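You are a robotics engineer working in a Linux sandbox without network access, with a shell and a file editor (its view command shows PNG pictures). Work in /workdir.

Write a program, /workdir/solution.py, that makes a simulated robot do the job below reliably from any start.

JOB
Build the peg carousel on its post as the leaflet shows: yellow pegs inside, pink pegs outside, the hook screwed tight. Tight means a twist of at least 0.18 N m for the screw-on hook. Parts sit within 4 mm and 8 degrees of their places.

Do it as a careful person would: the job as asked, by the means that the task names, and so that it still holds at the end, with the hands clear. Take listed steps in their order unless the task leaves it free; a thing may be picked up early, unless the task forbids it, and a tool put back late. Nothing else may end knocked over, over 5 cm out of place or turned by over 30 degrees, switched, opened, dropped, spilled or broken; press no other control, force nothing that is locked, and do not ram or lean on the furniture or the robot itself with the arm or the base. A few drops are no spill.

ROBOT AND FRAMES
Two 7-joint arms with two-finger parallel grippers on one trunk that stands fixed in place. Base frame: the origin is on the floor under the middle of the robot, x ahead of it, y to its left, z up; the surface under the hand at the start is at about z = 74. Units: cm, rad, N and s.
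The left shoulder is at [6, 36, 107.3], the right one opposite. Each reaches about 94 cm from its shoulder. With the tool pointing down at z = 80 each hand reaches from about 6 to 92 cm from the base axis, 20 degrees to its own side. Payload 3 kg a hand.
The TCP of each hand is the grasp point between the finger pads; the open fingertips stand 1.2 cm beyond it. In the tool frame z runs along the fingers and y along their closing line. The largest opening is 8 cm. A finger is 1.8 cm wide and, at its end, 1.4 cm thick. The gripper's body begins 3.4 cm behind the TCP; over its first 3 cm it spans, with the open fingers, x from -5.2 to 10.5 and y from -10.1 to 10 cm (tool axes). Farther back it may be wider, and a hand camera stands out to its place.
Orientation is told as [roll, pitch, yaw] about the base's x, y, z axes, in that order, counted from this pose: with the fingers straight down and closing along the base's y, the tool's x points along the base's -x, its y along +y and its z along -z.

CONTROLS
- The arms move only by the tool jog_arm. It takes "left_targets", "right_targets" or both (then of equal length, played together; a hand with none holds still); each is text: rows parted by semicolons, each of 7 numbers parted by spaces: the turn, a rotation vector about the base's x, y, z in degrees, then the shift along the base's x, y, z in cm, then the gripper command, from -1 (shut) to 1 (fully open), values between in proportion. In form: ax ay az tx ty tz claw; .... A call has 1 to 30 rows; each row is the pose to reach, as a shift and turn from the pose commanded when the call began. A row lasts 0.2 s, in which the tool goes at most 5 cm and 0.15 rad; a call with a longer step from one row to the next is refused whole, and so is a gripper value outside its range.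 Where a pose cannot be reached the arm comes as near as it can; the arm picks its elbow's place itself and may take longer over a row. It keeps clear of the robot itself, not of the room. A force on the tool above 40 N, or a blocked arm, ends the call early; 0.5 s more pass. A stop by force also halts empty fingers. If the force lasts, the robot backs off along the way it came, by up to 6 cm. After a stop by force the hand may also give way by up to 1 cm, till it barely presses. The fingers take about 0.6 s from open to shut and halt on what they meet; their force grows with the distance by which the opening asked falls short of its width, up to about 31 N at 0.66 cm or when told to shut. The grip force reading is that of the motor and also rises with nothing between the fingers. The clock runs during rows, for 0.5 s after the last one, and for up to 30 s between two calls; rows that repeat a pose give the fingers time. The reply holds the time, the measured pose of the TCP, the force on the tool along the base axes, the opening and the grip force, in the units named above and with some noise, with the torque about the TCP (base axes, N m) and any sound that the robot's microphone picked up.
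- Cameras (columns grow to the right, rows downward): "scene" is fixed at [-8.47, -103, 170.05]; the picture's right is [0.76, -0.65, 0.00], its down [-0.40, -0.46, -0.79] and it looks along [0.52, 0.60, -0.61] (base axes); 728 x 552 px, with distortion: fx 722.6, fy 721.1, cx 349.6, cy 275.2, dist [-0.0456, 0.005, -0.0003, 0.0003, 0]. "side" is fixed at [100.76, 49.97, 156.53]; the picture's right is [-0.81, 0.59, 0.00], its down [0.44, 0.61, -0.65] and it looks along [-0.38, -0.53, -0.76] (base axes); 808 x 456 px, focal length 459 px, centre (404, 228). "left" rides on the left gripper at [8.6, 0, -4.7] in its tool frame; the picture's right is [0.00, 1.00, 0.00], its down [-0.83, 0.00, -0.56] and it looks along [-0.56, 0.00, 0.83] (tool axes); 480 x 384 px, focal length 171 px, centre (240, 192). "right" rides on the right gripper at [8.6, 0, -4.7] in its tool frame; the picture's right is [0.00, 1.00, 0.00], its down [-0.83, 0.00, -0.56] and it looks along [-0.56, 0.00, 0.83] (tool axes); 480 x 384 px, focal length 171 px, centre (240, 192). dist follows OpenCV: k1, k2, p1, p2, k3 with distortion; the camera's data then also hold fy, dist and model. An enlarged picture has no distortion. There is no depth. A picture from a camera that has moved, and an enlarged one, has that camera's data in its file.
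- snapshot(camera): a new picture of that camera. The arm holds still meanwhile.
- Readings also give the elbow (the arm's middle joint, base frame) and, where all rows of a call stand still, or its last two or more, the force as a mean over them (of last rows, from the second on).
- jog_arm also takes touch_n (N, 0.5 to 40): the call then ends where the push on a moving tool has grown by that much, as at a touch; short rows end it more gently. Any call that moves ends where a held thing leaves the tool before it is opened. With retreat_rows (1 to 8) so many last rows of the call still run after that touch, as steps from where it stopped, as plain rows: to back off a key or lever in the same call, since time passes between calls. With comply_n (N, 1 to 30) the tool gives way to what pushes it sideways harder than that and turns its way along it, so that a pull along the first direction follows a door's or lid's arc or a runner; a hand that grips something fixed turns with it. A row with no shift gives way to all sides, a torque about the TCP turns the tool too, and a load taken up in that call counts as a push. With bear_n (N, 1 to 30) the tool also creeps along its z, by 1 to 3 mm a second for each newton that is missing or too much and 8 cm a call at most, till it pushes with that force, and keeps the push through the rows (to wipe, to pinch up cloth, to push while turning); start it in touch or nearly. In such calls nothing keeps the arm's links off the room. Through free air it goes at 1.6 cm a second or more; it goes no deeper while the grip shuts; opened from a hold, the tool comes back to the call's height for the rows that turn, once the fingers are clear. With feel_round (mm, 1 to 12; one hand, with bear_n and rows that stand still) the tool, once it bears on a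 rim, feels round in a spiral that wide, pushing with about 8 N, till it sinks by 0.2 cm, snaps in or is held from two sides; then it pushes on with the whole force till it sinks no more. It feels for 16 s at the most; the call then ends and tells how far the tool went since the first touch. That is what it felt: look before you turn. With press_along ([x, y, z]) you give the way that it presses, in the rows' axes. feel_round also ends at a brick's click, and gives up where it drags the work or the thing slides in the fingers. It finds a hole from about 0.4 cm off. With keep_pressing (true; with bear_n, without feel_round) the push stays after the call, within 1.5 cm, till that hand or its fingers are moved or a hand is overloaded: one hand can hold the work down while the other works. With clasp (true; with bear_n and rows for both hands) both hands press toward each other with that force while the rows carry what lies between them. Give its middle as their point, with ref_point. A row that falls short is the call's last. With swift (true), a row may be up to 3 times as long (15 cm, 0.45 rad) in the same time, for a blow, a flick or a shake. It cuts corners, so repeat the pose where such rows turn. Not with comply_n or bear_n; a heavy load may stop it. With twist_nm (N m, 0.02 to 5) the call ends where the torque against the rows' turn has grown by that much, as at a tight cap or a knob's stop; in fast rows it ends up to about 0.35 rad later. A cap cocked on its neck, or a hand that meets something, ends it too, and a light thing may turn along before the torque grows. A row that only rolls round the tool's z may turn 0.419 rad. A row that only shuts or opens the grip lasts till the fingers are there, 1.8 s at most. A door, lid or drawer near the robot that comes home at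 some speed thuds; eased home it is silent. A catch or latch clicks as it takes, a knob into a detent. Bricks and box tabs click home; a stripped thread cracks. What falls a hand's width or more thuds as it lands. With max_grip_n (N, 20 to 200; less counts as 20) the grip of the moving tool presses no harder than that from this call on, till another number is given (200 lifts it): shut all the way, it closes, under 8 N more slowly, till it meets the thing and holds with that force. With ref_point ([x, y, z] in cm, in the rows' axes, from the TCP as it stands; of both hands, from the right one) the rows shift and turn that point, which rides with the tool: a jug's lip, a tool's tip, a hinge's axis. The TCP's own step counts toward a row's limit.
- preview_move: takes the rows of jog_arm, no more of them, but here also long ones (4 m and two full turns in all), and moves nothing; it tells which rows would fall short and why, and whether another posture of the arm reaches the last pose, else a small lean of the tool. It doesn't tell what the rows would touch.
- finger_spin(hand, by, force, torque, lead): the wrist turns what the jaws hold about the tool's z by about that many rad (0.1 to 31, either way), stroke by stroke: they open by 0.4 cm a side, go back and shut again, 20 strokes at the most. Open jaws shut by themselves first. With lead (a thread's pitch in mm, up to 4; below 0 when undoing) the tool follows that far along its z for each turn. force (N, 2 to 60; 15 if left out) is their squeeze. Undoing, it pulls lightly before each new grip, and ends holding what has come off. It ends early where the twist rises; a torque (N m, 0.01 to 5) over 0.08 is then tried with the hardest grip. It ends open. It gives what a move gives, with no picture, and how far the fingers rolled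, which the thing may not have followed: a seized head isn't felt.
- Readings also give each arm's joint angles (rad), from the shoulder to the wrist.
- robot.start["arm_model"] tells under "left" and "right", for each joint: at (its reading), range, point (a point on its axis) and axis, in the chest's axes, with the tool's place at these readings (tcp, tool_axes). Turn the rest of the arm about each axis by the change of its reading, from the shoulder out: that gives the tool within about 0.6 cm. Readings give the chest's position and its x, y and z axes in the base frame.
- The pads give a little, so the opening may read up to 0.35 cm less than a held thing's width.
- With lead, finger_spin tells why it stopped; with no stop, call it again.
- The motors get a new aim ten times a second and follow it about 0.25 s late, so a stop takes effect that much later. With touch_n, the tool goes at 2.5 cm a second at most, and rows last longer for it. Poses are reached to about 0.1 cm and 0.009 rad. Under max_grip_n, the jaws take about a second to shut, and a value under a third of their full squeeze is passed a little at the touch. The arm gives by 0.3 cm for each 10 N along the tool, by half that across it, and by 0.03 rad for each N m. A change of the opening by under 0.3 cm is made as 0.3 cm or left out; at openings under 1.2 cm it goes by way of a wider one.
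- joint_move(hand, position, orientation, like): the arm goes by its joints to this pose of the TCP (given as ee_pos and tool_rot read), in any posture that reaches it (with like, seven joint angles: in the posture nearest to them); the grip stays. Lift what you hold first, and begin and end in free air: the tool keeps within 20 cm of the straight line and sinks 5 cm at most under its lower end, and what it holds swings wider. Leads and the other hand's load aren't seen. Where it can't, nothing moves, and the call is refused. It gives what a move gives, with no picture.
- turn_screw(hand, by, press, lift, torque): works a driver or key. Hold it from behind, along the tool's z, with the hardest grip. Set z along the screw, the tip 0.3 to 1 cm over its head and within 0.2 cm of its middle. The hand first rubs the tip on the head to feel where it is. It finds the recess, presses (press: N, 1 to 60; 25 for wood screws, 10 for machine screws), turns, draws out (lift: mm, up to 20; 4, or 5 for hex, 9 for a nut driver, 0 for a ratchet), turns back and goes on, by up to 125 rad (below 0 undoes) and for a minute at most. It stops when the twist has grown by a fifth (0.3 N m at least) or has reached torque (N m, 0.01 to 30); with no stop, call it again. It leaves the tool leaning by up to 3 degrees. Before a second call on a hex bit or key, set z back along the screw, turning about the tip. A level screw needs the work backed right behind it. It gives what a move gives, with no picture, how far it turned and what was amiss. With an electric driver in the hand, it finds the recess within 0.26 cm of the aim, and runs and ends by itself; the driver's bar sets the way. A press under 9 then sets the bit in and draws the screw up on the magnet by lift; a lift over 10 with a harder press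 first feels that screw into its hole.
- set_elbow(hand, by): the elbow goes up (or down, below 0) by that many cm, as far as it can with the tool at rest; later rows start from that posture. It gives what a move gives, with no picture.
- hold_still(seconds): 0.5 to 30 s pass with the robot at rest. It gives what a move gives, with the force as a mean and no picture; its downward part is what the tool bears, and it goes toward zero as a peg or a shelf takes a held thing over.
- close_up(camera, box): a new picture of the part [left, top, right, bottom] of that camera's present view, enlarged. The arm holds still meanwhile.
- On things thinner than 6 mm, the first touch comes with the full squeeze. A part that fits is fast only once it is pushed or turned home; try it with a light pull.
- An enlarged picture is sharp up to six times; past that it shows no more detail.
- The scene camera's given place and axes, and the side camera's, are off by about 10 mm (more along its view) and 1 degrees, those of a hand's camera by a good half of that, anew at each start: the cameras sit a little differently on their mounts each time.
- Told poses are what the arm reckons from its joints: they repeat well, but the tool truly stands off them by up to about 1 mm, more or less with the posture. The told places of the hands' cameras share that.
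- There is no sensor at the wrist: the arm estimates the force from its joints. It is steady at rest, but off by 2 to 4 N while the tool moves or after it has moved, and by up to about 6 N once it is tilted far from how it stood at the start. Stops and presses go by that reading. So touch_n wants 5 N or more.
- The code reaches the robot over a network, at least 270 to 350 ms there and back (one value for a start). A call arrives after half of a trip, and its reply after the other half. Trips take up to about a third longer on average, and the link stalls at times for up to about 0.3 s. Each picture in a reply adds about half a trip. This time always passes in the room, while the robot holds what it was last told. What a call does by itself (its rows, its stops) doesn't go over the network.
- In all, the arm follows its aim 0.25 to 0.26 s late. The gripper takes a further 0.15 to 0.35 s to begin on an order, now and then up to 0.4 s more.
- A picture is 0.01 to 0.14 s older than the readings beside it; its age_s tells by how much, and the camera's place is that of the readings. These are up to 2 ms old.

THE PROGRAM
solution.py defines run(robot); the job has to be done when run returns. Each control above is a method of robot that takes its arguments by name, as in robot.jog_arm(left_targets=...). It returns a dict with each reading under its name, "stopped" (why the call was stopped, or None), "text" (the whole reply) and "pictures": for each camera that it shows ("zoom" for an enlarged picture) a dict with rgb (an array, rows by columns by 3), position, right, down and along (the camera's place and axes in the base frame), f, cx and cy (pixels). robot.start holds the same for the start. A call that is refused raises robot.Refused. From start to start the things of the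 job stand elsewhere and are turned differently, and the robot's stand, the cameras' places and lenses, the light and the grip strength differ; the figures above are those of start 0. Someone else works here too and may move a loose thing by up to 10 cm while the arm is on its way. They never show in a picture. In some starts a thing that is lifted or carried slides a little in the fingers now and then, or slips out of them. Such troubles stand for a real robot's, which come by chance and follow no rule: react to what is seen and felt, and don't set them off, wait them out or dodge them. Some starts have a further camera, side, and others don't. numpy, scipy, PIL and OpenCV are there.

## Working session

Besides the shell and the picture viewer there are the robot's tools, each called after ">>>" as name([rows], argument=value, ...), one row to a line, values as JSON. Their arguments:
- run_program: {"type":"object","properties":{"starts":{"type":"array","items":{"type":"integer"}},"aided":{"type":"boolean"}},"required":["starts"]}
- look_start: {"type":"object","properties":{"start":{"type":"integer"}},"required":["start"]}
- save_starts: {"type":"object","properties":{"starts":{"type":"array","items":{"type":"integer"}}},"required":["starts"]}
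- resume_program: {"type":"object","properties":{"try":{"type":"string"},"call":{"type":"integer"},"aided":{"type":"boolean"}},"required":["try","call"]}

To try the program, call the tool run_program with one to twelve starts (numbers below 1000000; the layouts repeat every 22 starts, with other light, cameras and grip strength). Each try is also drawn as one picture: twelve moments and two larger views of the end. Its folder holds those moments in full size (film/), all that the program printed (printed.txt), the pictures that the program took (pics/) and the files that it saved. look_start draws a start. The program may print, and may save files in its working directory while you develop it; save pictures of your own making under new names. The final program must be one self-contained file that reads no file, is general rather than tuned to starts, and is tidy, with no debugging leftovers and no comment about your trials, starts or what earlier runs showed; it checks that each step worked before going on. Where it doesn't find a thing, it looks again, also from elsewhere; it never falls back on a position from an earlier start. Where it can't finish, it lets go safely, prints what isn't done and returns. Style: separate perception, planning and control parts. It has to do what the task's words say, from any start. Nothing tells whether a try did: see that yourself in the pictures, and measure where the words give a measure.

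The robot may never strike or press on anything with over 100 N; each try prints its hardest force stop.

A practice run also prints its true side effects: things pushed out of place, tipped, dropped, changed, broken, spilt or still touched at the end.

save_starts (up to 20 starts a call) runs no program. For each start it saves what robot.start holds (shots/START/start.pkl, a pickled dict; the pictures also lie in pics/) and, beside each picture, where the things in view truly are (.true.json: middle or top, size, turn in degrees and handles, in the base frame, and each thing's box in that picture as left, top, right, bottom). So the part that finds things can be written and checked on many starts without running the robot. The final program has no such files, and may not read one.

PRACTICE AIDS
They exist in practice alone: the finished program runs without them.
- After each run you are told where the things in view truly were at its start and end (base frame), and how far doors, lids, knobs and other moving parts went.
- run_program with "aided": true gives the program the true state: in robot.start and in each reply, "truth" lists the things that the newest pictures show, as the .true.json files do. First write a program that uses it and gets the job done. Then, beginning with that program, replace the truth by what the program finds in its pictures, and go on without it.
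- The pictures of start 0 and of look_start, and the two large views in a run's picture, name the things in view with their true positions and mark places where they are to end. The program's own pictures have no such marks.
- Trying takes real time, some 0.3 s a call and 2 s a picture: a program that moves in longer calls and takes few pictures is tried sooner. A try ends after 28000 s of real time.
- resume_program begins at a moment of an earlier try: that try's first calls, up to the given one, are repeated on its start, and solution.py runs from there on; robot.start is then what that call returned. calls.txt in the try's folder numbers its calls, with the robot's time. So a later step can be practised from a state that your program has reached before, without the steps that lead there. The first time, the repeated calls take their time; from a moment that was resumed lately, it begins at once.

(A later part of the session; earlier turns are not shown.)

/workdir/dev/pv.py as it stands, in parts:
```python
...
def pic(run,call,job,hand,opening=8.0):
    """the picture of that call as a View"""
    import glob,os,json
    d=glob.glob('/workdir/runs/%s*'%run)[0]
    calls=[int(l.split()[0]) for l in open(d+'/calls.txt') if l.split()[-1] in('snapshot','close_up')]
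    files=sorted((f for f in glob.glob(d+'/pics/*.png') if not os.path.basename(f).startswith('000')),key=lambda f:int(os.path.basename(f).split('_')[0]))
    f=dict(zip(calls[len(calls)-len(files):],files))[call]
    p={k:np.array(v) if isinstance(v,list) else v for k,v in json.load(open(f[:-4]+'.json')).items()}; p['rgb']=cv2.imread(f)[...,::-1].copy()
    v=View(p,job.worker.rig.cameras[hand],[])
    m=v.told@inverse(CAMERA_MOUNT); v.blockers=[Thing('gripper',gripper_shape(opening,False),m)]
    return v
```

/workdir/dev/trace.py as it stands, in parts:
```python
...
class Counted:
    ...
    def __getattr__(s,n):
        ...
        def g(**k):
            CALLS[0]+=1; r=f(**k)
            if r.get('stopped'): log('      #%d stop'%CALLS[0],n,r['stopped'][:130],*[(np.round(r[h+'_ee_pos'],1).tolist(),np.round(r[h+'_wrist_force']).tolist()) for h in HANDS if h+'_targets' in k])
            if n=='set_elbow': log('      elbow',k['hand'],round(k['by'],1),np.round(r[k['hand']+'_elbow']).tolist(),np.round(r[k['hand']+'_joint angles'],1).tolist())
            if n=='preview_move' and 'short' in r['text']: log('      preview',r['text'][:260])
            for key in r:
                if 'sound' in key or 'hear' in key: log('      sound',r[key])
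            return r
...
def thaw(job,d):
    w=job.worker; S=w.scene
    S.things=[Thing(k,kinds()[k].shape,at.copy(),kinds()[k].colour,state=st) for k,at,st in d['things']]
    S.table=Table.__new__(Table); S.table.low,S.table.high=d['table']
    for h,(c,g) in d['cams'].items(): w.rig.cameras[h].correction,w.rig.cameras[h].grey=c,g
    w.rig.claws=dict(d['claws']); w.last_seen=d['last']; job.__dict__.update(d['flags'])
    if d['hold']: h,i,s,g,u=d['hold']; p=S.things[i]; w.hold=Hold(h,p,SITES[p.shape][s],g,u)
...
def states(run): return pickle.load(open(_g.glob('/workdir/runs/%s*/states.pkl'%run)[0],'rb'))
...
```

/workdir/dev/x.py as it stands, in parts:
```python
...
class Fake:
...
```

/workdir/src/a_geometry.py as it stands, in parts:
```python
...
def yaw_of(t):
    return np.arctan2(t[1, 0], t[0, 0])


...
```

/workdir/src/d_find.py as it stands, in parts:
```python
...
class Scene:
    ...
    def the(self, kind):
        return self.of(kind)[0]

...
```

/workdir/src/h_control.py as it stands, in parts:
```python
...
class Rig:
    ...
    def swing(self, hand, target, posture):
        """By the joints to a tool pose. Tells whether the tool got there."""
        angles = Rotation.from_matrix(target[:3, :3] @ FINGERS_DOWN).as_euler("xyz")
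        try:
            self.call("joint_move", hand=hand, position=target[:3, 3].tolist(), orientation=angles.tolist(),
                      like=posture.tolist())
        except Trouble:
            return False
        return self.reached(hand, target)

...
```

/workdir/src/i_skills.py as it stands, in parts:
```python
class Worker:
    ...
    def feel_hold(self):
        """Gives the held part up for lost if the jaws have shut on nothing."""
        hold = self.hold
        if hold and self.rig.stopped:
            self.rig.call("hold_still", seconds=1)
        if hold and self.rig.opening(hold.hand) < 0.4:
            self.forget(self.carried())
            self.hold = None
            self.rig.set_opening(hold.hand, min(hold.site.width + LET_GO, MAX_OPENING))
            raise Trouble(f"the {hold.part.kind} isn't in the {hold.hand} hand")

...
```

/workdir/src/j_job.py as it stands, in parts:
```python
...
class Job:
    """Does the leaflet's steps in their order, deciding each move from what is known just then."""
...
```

View /workdir/runs/042_start144/film.png

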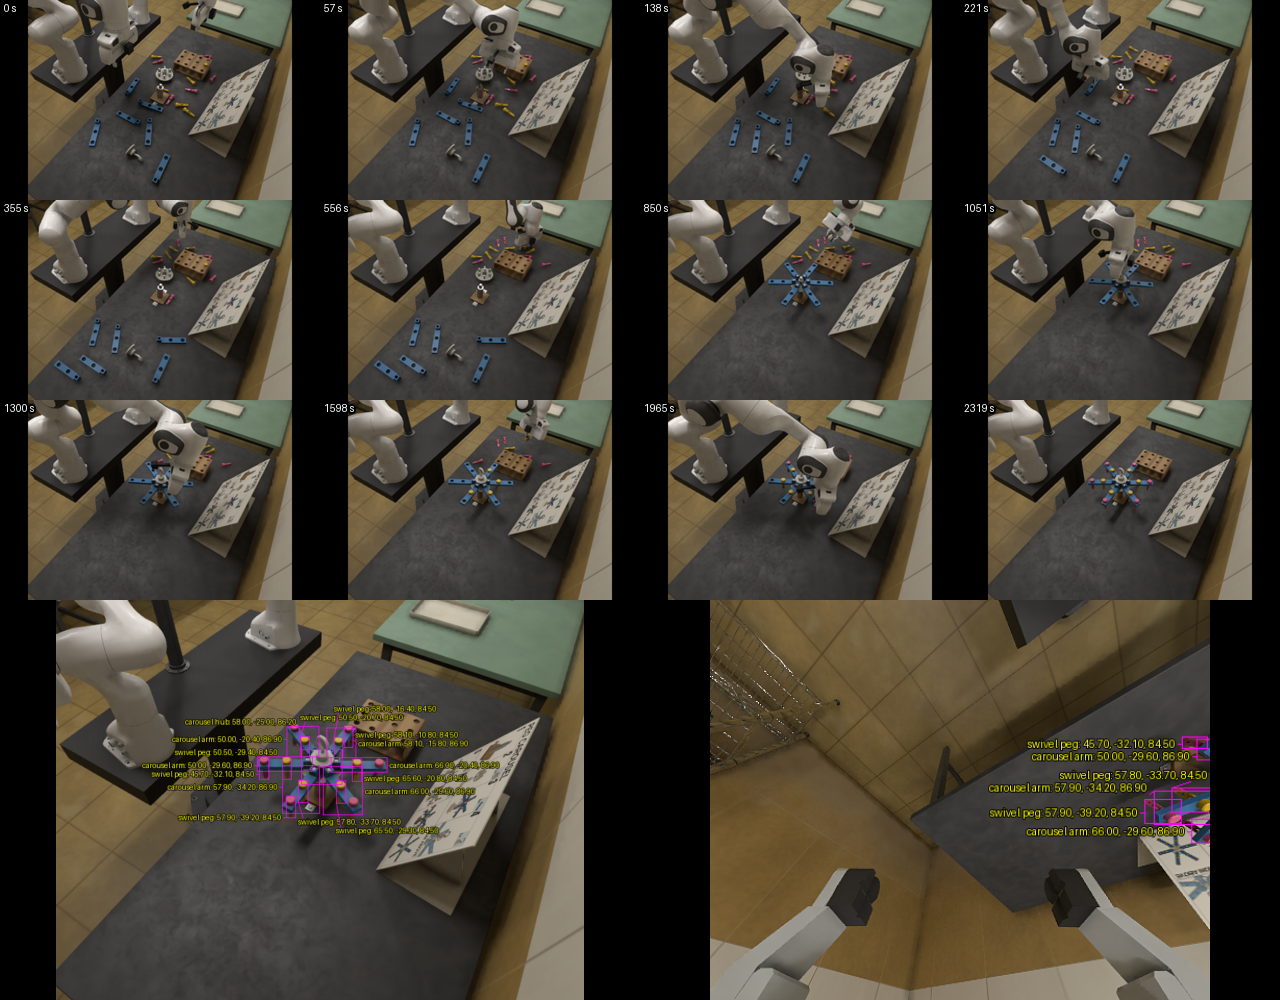

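```bash
cd /workdir; cat > dev/ends.py <<'EOF'
# errors of the true end places against the nominal ones; data pasted in data/ends.txt as "start: hub x y yaw | arms x y yaw ... | pegs x y z ..."
import numpy as np,sys
for line in open('/workdir/data/ends.txt'):
    name,rest=line.split(':'); hub,arms,pegs=(np.array(p.split(),float) for p in rest.split('|'))
    post=np.round(hub[:2]); arms=arms.reshape(-1,3); pegs=pegs.reshape(-1,3)
    def err(p,r):
        d=p[:2]-post; a=np.radians(30+60*np.round((np.degrees(np.arctan2(d[1],d[0]))-30)/60)); return np.linalg.norm(d-r*np.array([np.cos(a),np.sin(a)]))
    ea=[err(a,9.25) for a in arms]; ya=[abs((a[2]-30+30)%60-30) for a in arms]
    ep=[np.hypot(err(p,8.75 if np.linalg.norm(p[:2]-post)<11 else 14.25),p[2]-84.5) for p in pegs]
    print(name,'hub yaw off %.0f'%abs(hub[2]%60-30),'arms max %.1f mm, %.0f deg'%(10*max(ea),max(abs(a[2]%60-30) for a in arms)),'pegs max %.1f mm'%(10*max(ep)),np.round(np.array(ep)*10,1))
EOF
cat > data/ends.txt <<'EOF'
141: 53.0 -10.0 151 | 61.0 -14.6 -30 45.0 -14.7 -150 53.0 -19.3 -91 53.0 -0.8 89 60.9 -5.3 30 45.0 -5.4 149 | 53.1 -1.3 84.5 60.5 -14.4 84.5 53.0 -18.7 84.5 45.5 -14.5 84.5 45.5 -5.6 84.5 60.4 -5.5 84.5 40.7 -17.1 84.5 65.2 -2.8 84.5 53.0 -24.3 84.5
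142: 43.0 -20.0 -30 | 35.0 -24.6 -150 51.0 -24.6 -29 43.1 -10.8 89 51.0 -15.4 30 35.0 -15.4 150 43.0 -29.2 -90 | 43.1 -11.3 84.6 50.6 -24.2 84.6 35.5 -15.7 84.5 35.3 -24.3 84.6 43.0 -28.7 84.5 50.4 -15.6 84.5 30.7 -27.1 84.6 55.4 -26.9 84.6 55.3 -13.0 84.6
143: 58.0 -20.0 150 | 50.0 -15.4 150 66.0 -24.6 -30 66.0 -15.3 31 58.0 -29.2 -90 58.1 -10.7 89 50.1 -24.7 -148 | 50.4 -24.6 84.5 58.0 -11.3 84.5 65.5 -15.7 84.6 57.9 -28.6 84.6 50.4 -15.6 84.6 65.5 -24.3 84.5 58.1 -34.2 84.6 45.7 -12.9 84.6 70.3 -27.2 84.6
144: 58.0 -25.0 -92 | 50.0 -20.4 151 57.9 -34.2 -89 66.0 -20.4 31 66.0 -29.6 -29 50.0 -29.6 -149 58.1 -15.8 90 | 50.5 -20.7 84.5 57.8 -33.7 84.5 65.5 -29.3 84.5 50.5 -29.4 84.5 65.6 -20.8 84.5 58.0 -16.4 84.5 58.1 -10.8 84.5 57.9 -39.2 84.5 45.7 -32.1 84.5
145: 63.0 0.0 90 | 63.0 -9.2 -90 62.9 9.2 91 71.0 4.6 30 55.0 -4.6 -151 54.9 4.5 150 71.0 -4.6 -29 | 63.0 8.8 84.5 62.9 -8.7 84.5 55.4 -4.3 84.5 55.4 4.3 84.5 70.5 -4.4 84.5 70.6 4.3 84.5 50.6 -7.0 84.5 62.8 14.2 84.5 63.1 -14.2 84.5
146: 53.0 -20.0 152 | 52.8 -10.8 91 44.9 -15.5 151 60.9 -15.2 31 53.0 -29.2 -91 61.0 -24.6 -30 45.0 -24.7 -150 | 60.5 -24.3 84.5 45.4 -24.3 84.5 45.3 -15.9 84.5 60.3 -15.4 84.5 53.0 -28.6 84.5 52.7 -11.3 84.5 52.7 -5.8 84.5 65.1 -12.6 84.5 40.6 -13.1 84.5
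147: 43.0 -30.0 31 | 50.9 -25.3 31 43.0 -20.8 89 34.9 -25.5 151 51.0 -34.5 -29 43.1 -39.2 -89 35.0 -34.7 -149 | 50.5 -34.4 84.5 42.9 -21.3 84.5 35.5 -34.5 84.5 43.1 -38.7 84.5 35.4 -25.8 84.5 50.4 -25.6 84.5 30.6 -22.9 84.6 43.2 -44.2 84.6 55.2 -22.8 84.6
EOF
python dev/ends.py; grep -n "ARM_HOLES =\|HUB_PIN_RADIUS" src/b_shapes.py | head -3
cat > dev/endpics.py <<'EOF'
# last wide hand picture and the film's last frame for each run given
import sys,glob,os,cv2,numpy as np
rows=[]
for d in sys.argv[1:]:
    fs=sorted((f for f in glob.glob(d+'/pics/*.png') if not os.path.basename(f).startswith('000')),key=lambda f:int(os.path.basename(f).split('_')[0]))
    def blue(f):
        im=cv2.imread(f).astype(int); m=((im[...,2]-im[...,1]>50)&(im[...,0]>im[...,1])).astype(np.uint8); n,_,st,_=cv2.connectedComponentsWithStats(m); return min(6,(st[1:,4]>60).sum())
    wide=[f for f in fs if 'zoom' not in f][-3:]
    f=max(wide[::-1],key=blue)
    a=cv2.resize(cv2.imread(f),(360,288)); b=cv2.resize(cv2.imread(sorted(glob.glob(d+'/film/*.png'))[-1]),(360,288))
    cv2.putText(a,os.path.basename(d),(4,16),0,0.55,(0,255,0),1); rows.append(np.hstack([a,b]))
rows+=[rows[0]*0]*(len(rows)%2)
cv2.imwrite('/tmp/m.png',np.vstack([np.hstack(rows[k:k+2]) for k in range(0,len(rows),2)]))
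EOF
python dev/endpics.py runs/042*
```

```text
141 hub yaw off 1 arms max 1.3 mm, 1 deg pegs max 2.2 mm [1.1 0.8 0.5 1.5 0.8 2.2 0.5 1.6 0.5]
142 hub yaw off 0 arms max 1.1 mm, 1 deg pegs max 2.5 mm [1.5 2.  1.1 1.7 0.5 1.8 1.1 2.5 1.7]
143 hub yaw off 0 arms max 1.3 mm, 2 deg pegs max 2.3 mm [2.3 0.5 1.5 2.1 1.1 1.1 1.5 1.1 1.3]
144 hub yaw off 2 arms max 1.1 mm, 1 deg pegs max 2.1 mm [1.1 2.1 1.1 0.8 1.8 1.5 1.1 1.1 0.5]
145 hub yaw off 0 arms max 1.5 mm, 1 deg pegs max 2.1 mm [0.5 1.1 0.8 0.8 0.8 0.8 1.4 2.1 1.1]
146 hub yaw off 2 arms max 2.1 mm, 1 deg pegs max 3.7 mm [1.1 0.8 3.  3.6 1.5 3.  3.  3.7 2.3]
147 hub yaw off 1 arms max 1.5 mm, 1 deg pegs max 2.3 mm [0.8 1.1 1.5 1.1 1.8 1.8 1.2 2.3 1.9]
8:ARM_HOLES = {"yellow": 5.3, "pink": 10.8}
9:HUB_DECK, HUB_PIN_RADIUS, HUB_PIN_TOP, HUB_SHOULDER, HUB_TOP = 2.9, 3.5, 5.6, 5.7, 7.4
26:                     turn(Z * k * np.pi / 3) @ pose((HUB_PIN_RADIUS, 0, 0))) for k in range(6))])
```

View /tmp/m.png

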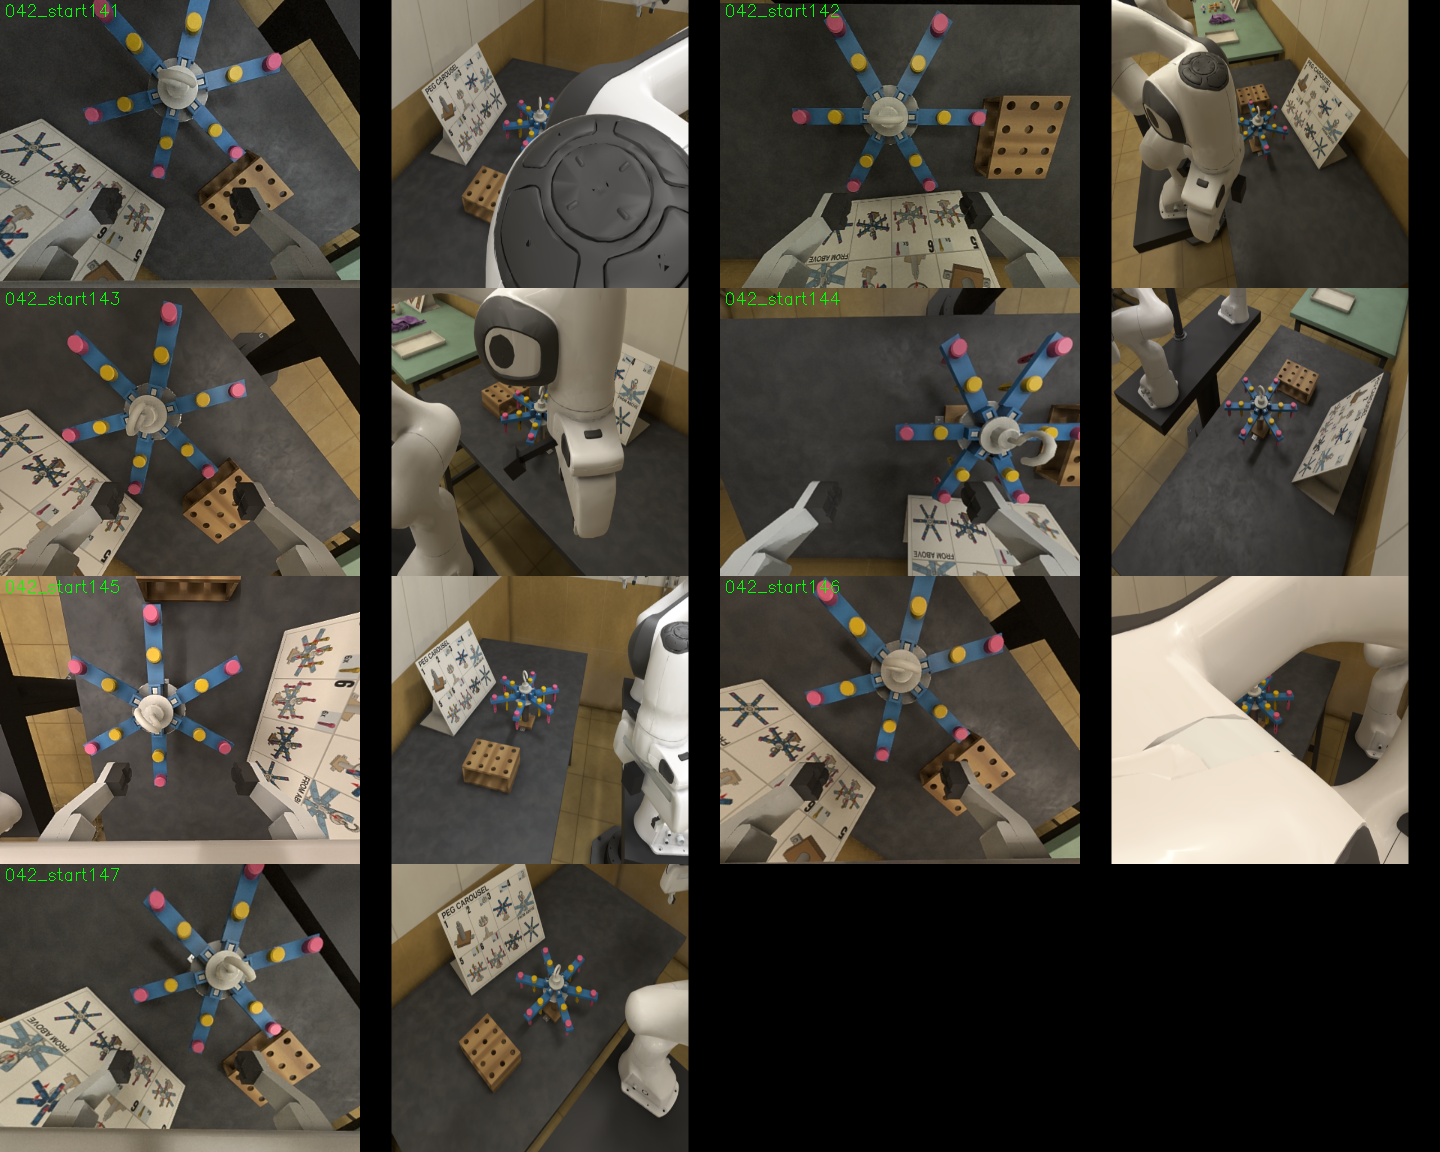

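```bash
cd /workdir; cat > /tmp/p1.py <<'EOF'
exec(open('/workdir/dev/pv.py').read())
import glob,os
A=[]
for d in sorted(glob.glob('/workdir/runs/03[5-9]_*')+glob.glob('/workdir/runs/04[01]*')):
    run=os.path.basename(d)
    try: ss=states(run)
    except Exception as e: continue
    out=[]
    for s in (ss[min(2,len(ss)-1)],ss[-1]):
        try:
            job=Job(Fake(int(run.split('start')[1])%22)); thaw(job,s)
            out.append((np.degrees(yaw_of(job.scene.the('post').at))+45)%90-45)
        except Exception as e: out.append(np.nan)
    A.append(out); print(run[4:],np.round(out,2),end='; ')
A=np.array(A); print(); print(np.nanstd(A,0),np.nanmax(abs(A),0),np.nanmean(A,0))
EOF
python /tmp/p1.py; tail -150 runs/042_start146/calls.txt | awk '{print $4}' | sed 's/jog_arm/j/;s/preview_move/p/;s/close_up/C/;s/snapshot/S/;s/joint_move/J/;s/set_elbow/e/;s/hold_still/h/' | tr -d '\n'; echo; tail -300 runs/042_start144/calls.txt | awk '{print $4}' | sed 's/jog_arm/j/;s/preview_move/p/;s/close_up/C/;s/snapshot/S/;s/joint_move/J/;s/set_elbow/e/;s/hold_still/h/' | tr -d '\n'; echo; sed -n 1,58p src/b_shapes.py
```

```text
start38 [0.02 0.04]; start39 [-0.04  0.1 ]; start40 [0.16 0.24]; start41 [0.07 0.3 ]; start43 [0.02 0.14]; start45 [-0.08  0.04]; start49 [0.08 0.  ]; start44 [0.06 0.07]; start47 [0.15 0.02]; start52 [ 0.1  -0.43]; start57 [0.14 0.45]; start59 [-0.06  0.06]; start71 [ 0.14 -0.05]; start86 [-0.06 -0.  ]; start100 [ 0.   -0.11]; start102 [0.06 0.11]; start104 [0.21 0.17]; start106 [ 0.07 -0.07]; start108 [ 0.09 -0.15]; start79 [0.03 0.02]; start81 [0.21 0.25]; start106 [-0.07 -0.07]; start110 [0.43 0.21]; start111 [-0.    0.07]; start112 [-0.05  0.04]; start113 [ 0.21 -0.08]; start114 [0.05 0.15]; start115 [-0.02 -0.09]; start128 [0.17 0.24]; start116 [0.1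  0.13]; start117 [-0.19 -0.37]; start118 [0.12 0.07]; start119 [0.07 0.09]; start120 [0.2  0.21]; start121 [-0.01  0.1 ]; start122 [ 0.09 -0.27]; start123 [ 0.18 -0.07]; start124 [0.16 0.25]; start125 [0.11 0.34]; start126 [-0.05  0.29]; start130 [-0.09  0.15]; start133 [0.19 0.06]; start140 [0.02 0.02]; 
[0.11 0.17] [0.43 0.45] [0.07 0.06]
CjCjjjjjCpjjpjCjjjjCpjCjjjjjCpjCjjjjCpjepjeCCjjjjjjjCpjpjCjCjjjjjCpjSCCCCpjSCpjSCpjjjjjjpjSCCCCpjSCpjSCpjjjjjjpjSCCCCpjSCpjSCpjCjjjjjjCpjSCCCCCpjSCpje
jCCjjjjjjjCpjjpjCjCjjjjjCpjepjjeCjjjjCpjpjCCjjjjjjjCJJJJJJJJJpjCjCjjjjjCpjCjjjjCpjepjCCjjjjjjjCpjpjCjCjjjjjCpjeCjjjjCpjpjCCjjjjjjjCpjjpjCjCjjjjjCpjCjjjjCpjpjCCjjjjjjjCpjpjCjCjjhjhjjjCpjpjeCjjjjCpjpjjCCjjjjjjjCpjpjCjCjjjjjCpjSCCCCCpjSCpjjjjjjpjSCCCCCpjSCpjCjjjjjjCpjSCCCCCpjSCpjCjjjjjjCpjSCCCCCpjSCpje


# ======================================================================================================================
# The things of the job, as measured. Each frame has its z up where the thing sits in the finished carousel.
# ======================================================================================================================

ARM_THICKNESS, ARM_WIDTH, ARM_END, ARM_SOCKET_TOP = 1.2, 2.7, 12.5, 2.8
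ARM_HOLES = {"yellow": 5.3, "pink": 10.8}
HUB_DECK, HUB_PIN_RADIUS, HUB_PIN_TOP, HUB_SHOULDER, HUB_TOP = 2.9, 3.5, 5.6, 5.7, 7.4
PEG_LENGTH, PEG_HEAD, PEG_HEAD_RADIUS, PEG_SHANK_END = 6.9, 1.3, 1.1, 2.9
HOOK_RING_MIDDLE, HOOK_RING_RADIUS, HOOK_WIRE, HOOK_CAUGHT, HOOK_PITCH = 5.4, 1.7, 0.42, 6.5, 0.25
POST_PLATE, POST_SHOULDER, SPIGOT_LENGTH = 1.0, 8.6, 2.15
POST_TOP = POST_SHOULDER + SPIGOT_LENGTH
RACK_HALF, RACK_TOP, RACK_PITCH, PEG_IN_RACK = (9.5, 7.0), 6.45, 5.0, 1.4
RACK_HOLES = [(i * RACK_PITCH, j * RACK_PITCH, RACK_TOP) for i in (-1.5, -0.5, 0.5, 1.5) for j in (-1, 0, 1)]
LEAFLET_WIDTH, LEAFLET_HEIGHT, LEAFLET_LEAN = 42.0, 29.7, 0.47

ARM = Shape([box((1.025, ARM_END), (-ARM_WIDTH / 2, ARM_WIDTH / 2), (0, ARM_THICKNESS)),
             box((-1.025, 1.025), (-0.93, 0.93), (0, ARM_SOCKET_TOP))],
            [rim(SQUARE * (0.625, 0.525), 0, 0, ARM_SOCKET_TOP),
             *(rim(polygon(20) * 0.88, x, 0, ARM_THICKNESS) for x in ARM_HOLES.values())])

HUB = Shape([lathe([(0, 1.85), (2.4, 1.85)]), lathe([(2.4, 5.1), (HUB_DECK, 5.1)], 48),
             lathe([(HUB_DECK, 1.2), (HUB_SHOULDER, 1.2)]), lathe([(HUB_SHOULDER, 0.8), (7.1, 0.8), (HUB_TOP, 0.6)]),
             *(Solid(SQUARE, [(HUB_DECK, 0.6, 0.5), (5.33, 0.6, 0.5), (HUB_PIN_TOP, 0.45, 0.35)],
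                     turn(Z * k * np.pi / 3) @ pose((HUB_PIN_RADIUS, 0, 0))) for k in range(6))])

PEG = Shape([lathe([(-PEG_HEAD, PEG_HEAD_RADIUS), (-0.2, PEG_HEAD_RADIUS), (0, 0.88)]),
             lathe([(-PEG_SHANK_END, 0.78), (-PEG_HEAD, 0.78)]),
             Solid(SQUARE, [(-PEG_LENGTH, 0.3, 0.42), (-6.1, 0.59, 0.42), (-PEG_SHANK_END, 0.59, 0.42)])], rolls=True)


def hook_shape():
    bend = np.linspace(-1.39, 3.25, 11)
    path = [(0, 0, 2.4), (0, 0, 3.5),
            *((HOOK_RING_RADIUS * np.cos(a), 0, HOOK_RING_MIDDLE + HOOK_RING_RADIUS * np.sin(a)) for a in bend)]
    return Shape([lathe([(0, 2.9), (0.5, 2.9)], 40), lathe([(0.5, 1.5), (2.2, 1.5), (2.4, 1.3)])],
                 soft=[rod(a, b, HOOK_WIRE) for a, b in zip(path, path[1:])], rolls=True)


HOOK = hook_shape()
PLATE = box((-4, 4), (-4, 4), (0, POST_PLATE))
COLUMN = [lathe([(POST_PLATE, 1.6), (POST_SHOULDER, 1.6)]),
          lathe([(POST_SHOULDER, 0.92), (POST_TOP - 0.28, 0.92), (POST_TOP, 0.7)], 6)]
TABS = [box((-1.2, 1.2), ys, (0, 0.22)) for ys in ((-6.2, -3.9), (3.9, 6.2))]
POST, POST_BUT_PLATE = Shape([PLATE, *TABS, *COLUMN]), Shape([*TABS, *COLUMN])


def rack_shape():
    (a, b), board, floor, wall = RACK_HALF, 0.7, 0.55, 0.8
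    return Shape([box((-a, a), (-b, b), (RACK_TOP - board, RACK_TOP)), box((-a, a), (-b, b), (0, floor)),
                  box((-a, wall - a), (-b, b), (floor, RACK_TOP - board)),
                  box((a - wall, a), (-b, b), (floor, RACK_TOP - board))],
                 [rim(polygon(16) * 0.86, *hole) for hole in RACK_HOLES], 0.4)


RACK = rack_shape()
LEAFLET = Shape([box((0, 0.2), (-LEAFLET_WIDTH / 2, LEAFLET_WIDTH / 2), (0, LEAFLET_HEIGHT), turn(Y * LEAFLET_LEAN))],
```

>>> run_program(starts=[148,149,150,151,152,153,154])

```text
start 148: the program ran to its end; ended at 2668 s after 1335 calls; force stops 0; side effects: none; picture: runs/043_start148/film.png
truly, at the start (base frame, cm): carousel hub middle [43.1, 31.9, 77.7], turned -11.0 degrees; carousel arm middle [72.9, -35.6, 75.4], turned 78.0 degrees; carousel arm middle [47.4, -25.6, 75.4], turned -104.0 degrees; carousel arm middle [70.4, -4.7, 75.4], turned 0.0 degrees; carousel arm middle [66.6, -49.0, 75.4], turned -86.0 degrees; carousel arm middle [65.9, -16.0, 75.4], turned -94.0 degrees; carousel arm middle [60.8, 3.7, 75.4], turned -45.0 degrees; swivel peg middle [39.5, 2.2, 74.8], turned -72.0 degrees; swivel peg middle [72.6, 14.7, 74.8], turned -90.0 degrees; swivel peg middle [75.9, 21.9, 74.8], turned -16.0 degrees; swivel peg middle [72.2, 3.4, 74.8], turned -134.0 degrees; swivel peg middle [54.3, 39.9, 74.8], turned 23.0 degrees; swivel peg middle [55.1, -7.2, 75.9], turned -178.0 degrees; swivel peg middle [58.3, 12.1, 74.8], turned 167.0 degrees; swivel peg middle [58.9, 34.0, 74.8], turned 80.0 degrees; swivel peg middle [38.8, 11.2, 74.8], turned -133.0 degrees
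truly, at the end (base frame, cm): carousel hub middle [58.0, -5.0, 86.2], turned -30.0 degrees; carousel arm middle [58.0, 4.2, 86.9], turned 90.0 degrees; carousel arm middle [58.0, -14.2, 86.9], turned -91.0 degrees; carousel arm middle [50.0, -9.6, 86.9], turned -150.0 degrees; carousel arm middle [66.0, -0.3, 86.9], turned 30.0 degrees; carousel arm middle [66.1, -9.6, 86.9], turned -29.0 degrees; carousel arm middle [50.1, -0.3, 86.9], turned 149.0 degrees; swivel peg middle [57.9, 3.7, 84.5], turned -50.0 degrees; swivel peg middle [58.1, -13.7, 84.5], turned -30.0 degrees; swivel peg middle [50.4, -0.6, 84.5], turned 42.0 degrees; swivel peg middle [65.5, -0.7, 84.5], turned -19.0 degrees; swivel peg middle [65.6, -9.3, 84.5], turned 104.0 degrees; swivel peg middle [50.6, -9.4, 84.5], turned 132.0 degrees; swivel peg middle [70.3, 2.2, 84.5], turned -28.0 degrees; swivel peg middle [58.0, 9.3, 84.5], turned 161.0 degrees; swivel peg middle [70.5, -11.9, 84.5], turned -12.0 degrees
Trying again: the arm isn't in the right hand.
Trying again: the arm doesn't go on.
Trying again: the arm doesn't go on.
Trying again: the yellow peg isn't in the left hand.
The carousel is built.

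start 149: the program ran to its end; ended at 2305 s after 1196 calls; force stops 0; side effects: none; picture: runs/043_start149/film.png
truly, at the start (base frame, cm): carousel hub middle [42.4, 15.8, 77.7], turned 4.0 degrees; carousel arm middle [42.5, -25.8, 75.4], turned 58.0 degrees; carousel arm middle [69.1, -10.5, 75.4], turned -80.0 degrees; carousel arm middle [48.3, -46.8, 75.4], turned -71.0 degrees; carousel arm middle [62.1, -26.1, 75.4], turned -172.0 degrees; carousel arm middle [82.2, -45.0, 75.4], turned -104.0 degrees; carousel arm middle [46.4, -4.0, 75.4], turned 63.0 degrees; swivel peg middle [55.3, 9.1, 74.8], turned 45.0 degrees; swivel peg middle [79.6, 26.7, 74.8], turned 157.0 degrees; swivel peg middle [72.1, 15.4, 74.8], turned 100.0 degrees; swivel peg middle [73.7, 7.7, 74.8], turned -11.0 degrees; swivel peg middle [76.3, 31.0, 74.8], turned -7.0 degrees; swivel peg middle [58.5, 3.8, 74.8], turned -62.0 degrees; swivel peg middle [67.9, 6.8, 74.8], turned 108.0 degrees; swivel peg middle [75.5, 21.3, 74.8], turned 170.0 degrees; swivel peg middle [51.6, 32.7, 74.8], turned 2.0 degrees
truly, at the end (base frame, cm): carousel hub middle [58.0, -5.0, 86.2], turned 29.0 degrees; carousel arm middle [66.0, -0.4, 86.9], turned 30.0 degrees; carousel arm middle [50.0, -0.3, 86.9], turned 150.0 degrees; carousel arm middle [50.0, -9.7, 86.9], turned -149.0 degrees; carousel arm middle [58.1, 4.2, 86.9], turned 90.0 degrees; carousel arm middle [58.0, -14.3, 86.9], turned -90.0 degrees; carousel arm middle [66.0, -9.6, 86.9], turned -29.0 degrees; swivel peg middle [65.5, -9.4, 84.5], turned 118.0 degrees; swivel peg middle [50.5, -0.7, 84.5], turned 163.0 degrees; swivel peg middle [58.0, 3.6, 84.5], turned -87.0 degrees; swivel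 peg middle [65.5, -0.8, 84.5], turned 161.0 degrees; swivel peg middle [50.5, -9.4, 84.5], turned -16.0 degrees; swivel peg middle [57.9, -13.8, 84.5], turned -64.0 degrees; swivel peg middle [57.9, -19.4, 84.5], turned 169.0 degrees; swivel peg middle [58.2, 9.2, 84.5], turned 151.0 degrees; swivel peg middle [45.7, 2.2, 84.5], turned 179.0 degrees
Trying again: the yellow peg can't be gripped as planned.
The carousel is built.

start 150: the program ran to its end; ended at 2527 s after 1318 calls; force stops 0; side effects: none; picture: runs/043_start150/film.png
truly, at the start (base frame, cm): carousel hub middle [50.5, 9.5, 77.7], turned -134.0 degrees; carousel arm middle [48.8, -29.6, 75.4], turned 175.0 degrees; carousel arm middle [78.0, -18.2, 75.4], turned 175.0 degrees; carousel arm middle [50.3, -16.6, 75.4], turned 11.0 degrees; carousel arm middle [65.6, -29.1, 75.4], turned -23.0 degrees; carousel arm middle [69.3, -47.7, 75.4], turned -9.0 degrees; carousel arm middle [53.7, -5.5, 75.4], turned -159.0 degrees; swivel peg middle [72.2, 5.3, 74.8], turned 156.0 degrees; swivel peg middle [73.0, 1.8, 74.8], turned 108.0 degrees; swivel peg middle [57.4, 24.2, 74.8], turned -22.0 degrees; swivel peg middle [79.3, 17.5, 74.8], turned 11.0 degrees; swivel peg middle [73.5, -8.9, 74.8], turned -49.0 degrees; swivel peg middle [42.6, -5.1, 74.9], turned -132.0 degrees; swivel peg middle [67.3, 4.6, 74.8], turned 129.0 degrees; swivel peg middle [84.7, 16.2, 74.8], turned -118.0 degrees; swivel peg middle [80.6, 30.7, 74.8], turned -163.0 degrees
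truly, at the end (base frame, cm): carousel hub middle [63.0, -10.0, 86.2], turned -151.0 degrees; carousel arm middle [71.1, -5.5, 86.9], turned 29.0 degrees; carousel arm middle [55.0, -14.6, 86.9], turned -149.0 degrees; carousel arm middle [63.2, -0.8, 86.9], turned 89.0 degrees; carousel arm middle [63.1, -19.2, 86.9], turned -88.0 degrees; carousel arm middle [71.0, -14.7, 86.9], turned -30.0 degrees; carousel arm middle [55.1, -5.3, 86.9], turned 149.0 degrees; swivel peg middle [70.5, -14.5, 84.5], turned -88.0 degrees; swivel peg middle [55.5, -14.3, 84.5], turned -147.0 degrees; swivel peg middle [63.3, -1.3, 84.5], turned -136.0 degrees; swivel peg middle [55.6, -5.5, 84.5], turned 53.0 degrees; swivel peg middle [63.0, -18.7, 84.5], turned -61.0 degrees; swivel peg middle [70.5, -5.7, 84.5], turned 133.0 degrees; swivel peg middle [50.8, -17.1, 84.5], turned -15.0 degrees; swivel peg middle [75.4, -3.1, 84.5], turned -26.0 degrees; swivel peg middle [75.4, -17.1, 84.5], turned -2.0 degrees
Trying again: the yellow peg can't be gripped as planned.
Trying again: the pink peg can't be gripped as planned.
Trying again: the pink peg can't be gripped as planned.
The carousel is built.

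start 151: the program ran to its end; ended at 2327 s after 1154 calls; force stops 0; side effects: none; picture: runs/043_start151/film.png
truly, at the start (base frame, cm): carousel hub middle [46.4, -11.8, 77.7], turned 72.0 degrees; carousel arm middle [56.0, -38.7, 75.4], turned -178.0 degrees; carousel arm middle [45.8, -52.8, 75.4], turned -137.0 degrees; carousel arm middle [40.2, -24.9, 75.4], turned -28.0 degrees; carousel arm middle [68.8, -6.8, 75.4], turned -171.0 degrees; carousel arm middle [61.1, -28.4, 75.4], turned -70.0 degrees; carousel arm middle [38.7, 3.8, 75.4], turned -36.0 degrees; swivel peg middle [57.2, 9.9, 74.8], turned 40.0 degrees; swivel peg middle [75.8, 14.6, 74.8], turned 171.0 degrees; swivel peg middle [42.8, 27.9, 74.8], turned 175.0 degrees; swivel peg middle [44.2, 23.4, 74.8], turned -13.0 degrees; swivel peg middle [73.1, 32.1, 74.8], turned 4.0 degrees; swivel peg middle [36.3, 15.1, 74.8], turned -30.0 degrees; swivel peg middle [32.9, -5.5, 74.8], turned 176.0 degrees; swivel peg middle [56.0, 2.4, 74.8], turned 178.0 degrees; swivel peg middle [42.5, 14.9, 74.8], turned 125.0 degrees
truly, at the end (base frame, cm): carousel hub middle [53.0, -10.0, 86.2], turned 89.0 degrees; carousel arm middle [61.0, -5.5, 86.9], turned 30.0 degrees; carousel arm middle [52.9, -19.2, 86.9], turned -90.0 degrees; carousel arm middle [45.0, -14.7, 86.9], turned -148.0 degrees; carousel arm middle [53.0, -0.8, 86.9], turned 91.0 degrees; carousel arm middle [60.9, -14.7, 86.9], turned -30.0 degrees; carousel arm middle [45.0, -5.4, 86.9], turned 151.0 degrees; swivel peg middle [60.5, -14.6, 84.5], turned 117.0 degrees; swivel peg middle [45.5, -14.4, 84.5], turned 129.0 degrees; swivel peg middle [52.8, -18.7, 84.5], turned 35.0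 degrees; swivel peg middle [45.4, -5.6, 84.5], turned 22.0 degrees; swivel peg middle [53.1, -1.4, 84.5], turned -75.0 degrees; swivel peg middle [60.5, -5.7, 84.5], turned 165.0 degrees; swivel peg middle [53.0, -24.2, 84.5], turned 179.0 degrees; swivel peg middle [65.3, -17.2, 84.5], turned 131.0 degrees; swivel peg middle [65.3, -2.9, 84.5], turned 31.0 degrees
The carousel is built.

start 152: the program ran to its end; ended at 2844 s after 1363 calls; force stops 0; side effects: none; picture: runs/043_start152/film.png
truly, at the start (base frame, cm): carousel hub middle [28.1, 21.5, 77.7], turned 90.0 degrees; carousel arm middle [29.3, -14.0, 75.4], turned 101.0 degrees; carousel arm middle [50.4, -4.2, 75.4], turned -79.0 degrees; carousel arm middle [53.5, -19.5, 75.4], turned 67.0 degrees; carousel arm middle [42.4, -32.8, 75.4], turned -128.0 degrees; carousel arm middle [62.2, 10.3, 75.4], turned 91.0 degrees; carousel arm middle [36.8, -5.6, 75.4], turned -86.0 degrees; swivel peg middle [39.6, 50.2, 74.8], turned -86.0 degrees; swivel peg middle [48.0, 28.0, 74.8], turned 170.0 degrees; swivel peg middle [43.7, 29.3, 74.8], turned -70.0 degrees; swivel peg middle [31.9, 41.9, 74.8], turned 141.0 degrees; swivel peg middle [42.0, 21.2, 74.8], turned 44.0 degrees; swivel peg middle [64.2, 28.2, 74.8], turned -152.0 degrees; swivel peg middle [56.3, 28.9, 74.8], turned -135.0 degrees; swivel peg middle [57.4, 24.1, 74.8], turned -80.0 degrees; swivel peg middle [57.7, 50.5, 74.9], turned -85.0 degrees
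truly, at the end (base frame, cm): carousel hub middle [43.0, 10.0, 86.2], turned 89.0 degrees; carousel arm middle [42.9, 0.8, 86.9], turned -90.0 degrees; carousel arm middle [43.0, 19.3, 86.9], turned 91.0 degrees; carousel arm middle [51.0, 14.7, 86.9], turned 31.0 degrees; carousel arm middle [35.0, 5.5, 86.9], turned -151.0 degrees; carousel arm middle [35.0, 14.6, 86.9], turned 151.0 degrees; carousel arm middle [51.0, 5.3, 86.9], turned -30.0 degrees; swivel peg middle [43.1, 18.7, 84.5], turned -44.0 degrees; swivel peg middle [35.5, 5.7, 84.5], turned 105.0 degrees; swivel peg middle [35.4, 14.3, 84.5], turned -104.0 degrees; swivel peg middle [50.5, 5.7, 84.5], turned 5.0 degrees; swivel peg middle [50.5, 14.4, 84.5], turned -20.0 degrees; swivel peg middle [42.8, 1.3, 84.5], turned -33.0 degrees; swivel peg middle [55.2, 17.2, 84.5], turned 142.0 degrees; swivel peg middle [30.6, 3.1, 84.5], turned -32.0 degrees; swivel peg middle [42.8, -4.1, 84.5], turned 44.0 degrees
Trying again: the left hand has no free way.
Trying again: the hub isn't in the right hand.
Trying again: the pink peg isn't in the right hand.
Trying again: the pink peg isn't in the left hand.
The carousel is built.

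start 153: the program ran to its end; ended at 2415 s after 1277 calls; force stops 0; side effects: none; picture: runs/043_start153/film.png
truly, at the start (base frame, cm): carousel hub middle [46.0, 22.7, 77.7], turned -164.0 degrees; carousel arm middle [42.0, -17.2, 75.4], turned -90.0 degrees; carousel arm middle [46.3, -5.9, 75.4], turned 90.0 degrees; carousel arm middle [57.3, -40.9, 75.4], turned -162.0 degrees; carousel arm middle [53.2, -32.0, 75.4], turned -11.0 degrees; carousel arm middle [72.9, -31.5, 75.4], turned -138.0 degrees; carousel arm middle [39.6, -1.7, 75.4], turned -80.0 degrees; swivel peg middle [48.0, 9.1, 74.8], turned 135.0 degrees; swivel peg middle [66.0, 2.0, 74.8], turned 138.0 degrees; swivel peg middle [60.6, 38.3, 74.8], turned 90.0 degrees; swivel peg middle [64.1, 8.4, 74.8], turned -100.0 degrees; swivel peg middle [76.2, 28.0, 74.8], turned 150.0 degrees; swivel peg middle [49.8, 34.2, 74.8], turned 77.0 degrees; swivel peg middle [36.1, 13.8, 74.8], turned 23.0 degrees; swivel peg middle [68.2, -13.9, 74.8], turned -108.0 degrees; swivel peg middle [78.0, 35.4, 74.8], turned -47.0 degrees
truly, at the end (base frame, cm): carousel hub middle [58.0, -5.0, 86.2], turned 151.0 degrees; carousel arm middle [66.0, -9.5, 86.9], turned -30.0 degrees; carousel arm middle [50.0, -9.6, 86.9], turned -150.0 degrees; carousel arm middle [65.9, -0.3, 86.9], turned 31.0 degrees; carousel arm middle [58.0, 4.2, 86.9], turned 89.0 degrees; carousel arm middle [58.0, -14.2, 86.9], turned -91.0 degrees; carousel arm middle [50.0, -0.4, 86.9], turned 150.0 degrees; swivel peg middle [50.4, -0.8, 84.5], turned 177.0 degrees; swivel peg middle [65.4, -0.5, 84.5], turned 179.0 degrees; swivel peg middle [50.5, -9.5, 84.5], turned -49.0 degrees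; swivel peg middle [65.7, -9.3, 84.5], turned -8.0 degrees; swivel peg middle [58.1, 3.8, 84.5], turned -30.0 degrees; swivel peg middle [57.9, -13.7, 84.5], turned -46.0 degrees; swivel peg middle [70.2, 2.3, 84.5], turned -163.0 degrees; swivel peg middle [58.0, 9.3, 84.5], turned 29.0 degrees; swivel peg middle [58.1, -19.1, 84.5], turned 134.0 degrees
Trying again: the yellow peg isn't in the left hand.
The carousel is built.

start 154: the program ran to its end; ended at 2733 s after 1350 calls; force stops 1, the hardest at 53 N; side effects: none; picture: runs/043_start154/film.png
truly, at the start (base frame, cm): carousel hub middle [46.0, 14.9, 77.7], turned -71.0 degrees; carousel arm middle [58.8, -22.2, 75.4], turned 120.0 degrees; carousel arm middle [50.6, -37.9, 75.4], turned -92.0 degrees; carousel arm middle [75.6, -19.2, 75.4], turned -79.0 degrees; carousel arm middle [85.7, -52.7, 75.4], turned -55.0 degrees; carousel arm middle [71.7, -38.9, 75.4], turned 104.0 degrees; carousel arm middle [46.5, -11.7, 75.4], turned -175.0 degrees; swivel peg middle [50.8, 3.7, 74.8], turned -8.0 degrees; swivel peg middle [56.1, 5.1, 74.8], turned -170.0 degrees; swivel peg middle [63.2, -2.2, 74.8], turned 109.0 degrees; swivel peg middle [57.2, -6.6, 74.8], turned -180.0 degrees; swivel peg middle [79.9, -4.8, 74.8], turned 101.0 degrees; swivel peg middle [82.0, -15.6, 74.8], turned 140.0 degrees; swivel peg middle [74.5, -4.4, 74.9], turned 5.0 degrees; swivel peg middle [79.8, 25.9, 74.8], turned 148.0 degrees; swivel peg middle [69.8, -16.2, 74.9], turned -33.0 degrees
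truly, at the end (base frame, cm): carousel hub middle [63.0, -15.0, 86.2], turned -89.0 degrees; carousel arm middle [71.0, -19.7, 86.9], turned -31.0 degrees; carousel arm middle [71.0, -10.3, 86.9], turned 31.0 degrees; carousel arm middle [63.0, -24.2, 86.9], turned -91.0 degrees; carousel arm middle [55.0, -19.6, 86.9], turned -150.0 degrees; carousel arm middle [63.0, -5.8, 86.9], turned 90.0 degrees; carousel arm middle [55.0, -10.5, 86.9], turned 151.0 degrees; swivel peg middle [62.9, -23.7, 84.5], turned 59.0 degrees; swivel peg middle [55.5, -10.7, 84.6], turned -74.0 degrees; swivel peg middle [55.5, -19.3, 84.5], turned -34.0 degrees; swivel peg middle [70.5, -10.6, 84.5], turned 164.0 degrees; swivel peg middle [70.4, -19.5, 84.5], turned -166.0 degrees; swivel peg middle [62.9, -6.3, 84.5], turned -1.0 degrees; swivel peg middle [62.9, -29.2, 84.5], turned -138.0 degrees; swivel peg middle [50.7, -8.0, 84.6], turned -45.0 degrees; swivel peg middle [75.2, -22.2, 84.6], turned 74.0 degrees
Trying again: the arm isn't in the right hand.
Trying again: the yellow peg isn't in the right hand.
Trying again: the arm isn't in the right hand.
Trying again: the yellow peg can't be gripped as planned.
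Trying again: the yellow peg isn't in the left hand.
The carousel is built.
```

```bash
cd /workdir
cat >> data/ends.txt <<'EOF'
148: 58.0 -5.0 -30 | 58.0 4.2 90 58.0 -14.2 -91 50.0 -9.6 -150 66.0 -0.3 30 66.1 -9.6 -29 50.1 -0.3 149 | 57.9 3.7 84.5 58.1 -13.7 84.5 50.4 -0.6 84.5 65.5 -0.7 84.5 65.6 -9.3 84.5 50.6 -9.4 84.5 70.3 2.2 84.5 58.0 9.3 84.5 70.5 -11.9 84.5
149: 58.0 -5.0 29 | 66.0 -0.4 30 50.0 -0.3 150 50.0 -9.7 -149 58.1 4.2 90 58.0 -14.3 -90 66.0 -9.6 -29 | 65.5 -9.4 84.5 50.5 -0.7 84.5 58.0 3.6 84.5 65.5 -0.8 84.5 50.5 -9.4 84.5 57.9 -13.8 84.5 57.9 -19.4 84.5 58.2 9.2 84.5 45.7 2.2 84.5
150: 63.0 -10.0 -151 | 71.1 -5.5 29 55.0 -14.6 -149 63.2 -0.8 89 63.1 -19.2 -88 71.0 -14.7 -30 55.1 -5.3 149 | 70.5 -14.5 84.5 55.5 -14.3 84.5 63.3 -1.3 84.5 55.6 -5.5 84.5 63.0 -18.7 84.5 70.5 -5.7 84.5 50.8 -17.1 84.5 75.4 -3.1 84.5 75.4 -17.1 84.5
151: 53.0 -10.0 89 | 61.0 -5.5 30 52.9 -19.2 -90 45.0 -14.7 -148 53.0 -0.8 91 60.9 -14.7 -30 45.0 -5.4 151 | 60.5 -14.6 84.5 45.5 -14.4 84.5 52.8 -18.7 84.5 45.4 -5.6 84.5 53.1 -1.4 84.5 60.5 -5.7 84.5 53.0 -24.2 84.5 65.3 -17.2 84.5 65.3 -2.9 84.5
152: 43.0 10.0 89 | 42.9 0.8 -90 43.0 19.3 91 51.0 14.7 31 35.0 5.5 -151 35.0 14.6 151 51.0 5.3 -30 | 43.1 18.7 84.5 35.5 5.7 84.5 35.4 14.3 84.5 50.5 5.7 84.5 50.5 14.4 84.5 42.8 1.3 84.5 55.2 17.2 84.5 30.6 3.1 84.5 42.8 -4.1 84.5
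153: 58.0 -5.0 151 | 66.0 -9.5 -30 50.0 -9.6 -150 65.9 -0.3 31 58.0 4.2 89 58.0 -14.2 -91 50.0 -0.4 150 | 50.4 -0.8 84.5 65.4 -0.5 84.5 50.5 -9.5 84.5 65.7 -9.3 84.5 58.1 3.8 84.5 57.9 -13.7 84.5 70.2 2.3 84.5 58.0 9.3 84.5 58.1 -19.1 84.5
154: 63.0 -15.0 -89 | 71.0 -19.7 -31 71.0 -10.3 31 63.0 -24.2 -91 55.0 -19.6 -150 63.0 -5.8 90 55.0 -10.5 151 | 62.9 -23.7 84.5 55.5 -10.7 84.6 55.5 -19.3 84.5 70.5 -10.6 84.5 70.4 -19.5 84.5 62.9 -6.3 84.5 62.9 -29.2 84.5 50.7 -8.0 84.6 75.2 -22.2 84.6
EOF
python dev/ends.py | tail -7; python dev/endpics.py runs/043*; cmp solution.py runs/043_start154/solution.py && cmp solution.py runs/042_start141/solution.py && echo same; grep -nE "open\(|pickle|/workdir|truth|import os|TODO|debug" solution.py; grep -n "print(" solution.py; grep -nE "#" solution.py | grep -v "# ====" | cut -c1-150
```

```text
148 hub yaw off 0 arms max 1.3 mm, 1 deg pegs max 2.8 mm [1.1 1.1 0.3 1.1 0.8 1.8 0.9 0.5 2.8]
149 hub yaw off 1 arms max 1.1 mm, 1 deg pegs max 2.1 mm [0.8 1.1 1.5 1.9 0.8 1.1 1.8 2.1 0.9]
150 hub yaw off 1 arms max 2.1 mm, 2 deg pegs max 3.0 mm [1.5 1.1 3.  2.2 0.5 1.1 1.4 2.3 0.6]
151 hub yaw off 1 arms max 1.3 mm, 2 deg pegs max 2.4 mm [2.4 0.8 2.1 0.3 1.8 1.1 0.5 0.9 0.5]
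152 hub yaw off 1 arms max 1.3 mm, 1 deg pegs max 2.5 mm [1.1 1.1 0.8 1.1 0.8 2.1 1.6 2.3 2.5]
153 hub yaw off 1 arms max 1.3 mm, 1 deg pegs max 2.2 mm [1.8 2.2 1.5 1.4 1.1 1.1 2.2 0.5 1.8]
154 hub yaw off 1 arms max 1.3 mm, 1 deg pegs max 2.2 mm [1.1 1.5 1.1 0.8 2.2 1.1 1.1 1.7 1.9]
same
1897:def footprint(thing):
1910:        self.outline, self.gyration = footprint(part) - self.middle, 0.7 * part.shape.radius
1913:            taken[self.cells(footprint(thing))] = True
3288:                print(f"Trying again: {trouble}.")
3421:                print(f"While winding up: {trouble}.")
3428:    print(f"Not done: {', '.join(job.undone())}." if job.undone() else "The carousel is built.")
14:# Geometry: poses are 4 x 4 matrices in the base frame; lengths are in cm and angles in rad.
293:# The things of the job, as measured. Each frame has its z up where the thing sits in the finished carousel.
377:# The gripper, in its tool frame.
409:# Perception, part 1: pictures, and the fitting of known shapes to their edges
787:# Perception, part 2: finding the things on the table and keeping track of them
1326:# Planning, part 1: the arms' postures, and the room that the robot needs
1502:# Planning, part 2: the free room, routes through it, and places to look from
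1687:# Planning, part 3: how each part gets from where it lies to its place
2016:    # Looking
2036:    # Picking
2153:    # Mounting
2220:    # Handing over
2313:    # Moving things aside
2435:    # Pushing
2571:# Control: the calls to the robot
2728:    # Moving
2774:    # Looking
2871:    # Holding
3022:    # Mounting
3132:    # Screwing
3212:    # Truing up
3252:# The job
```

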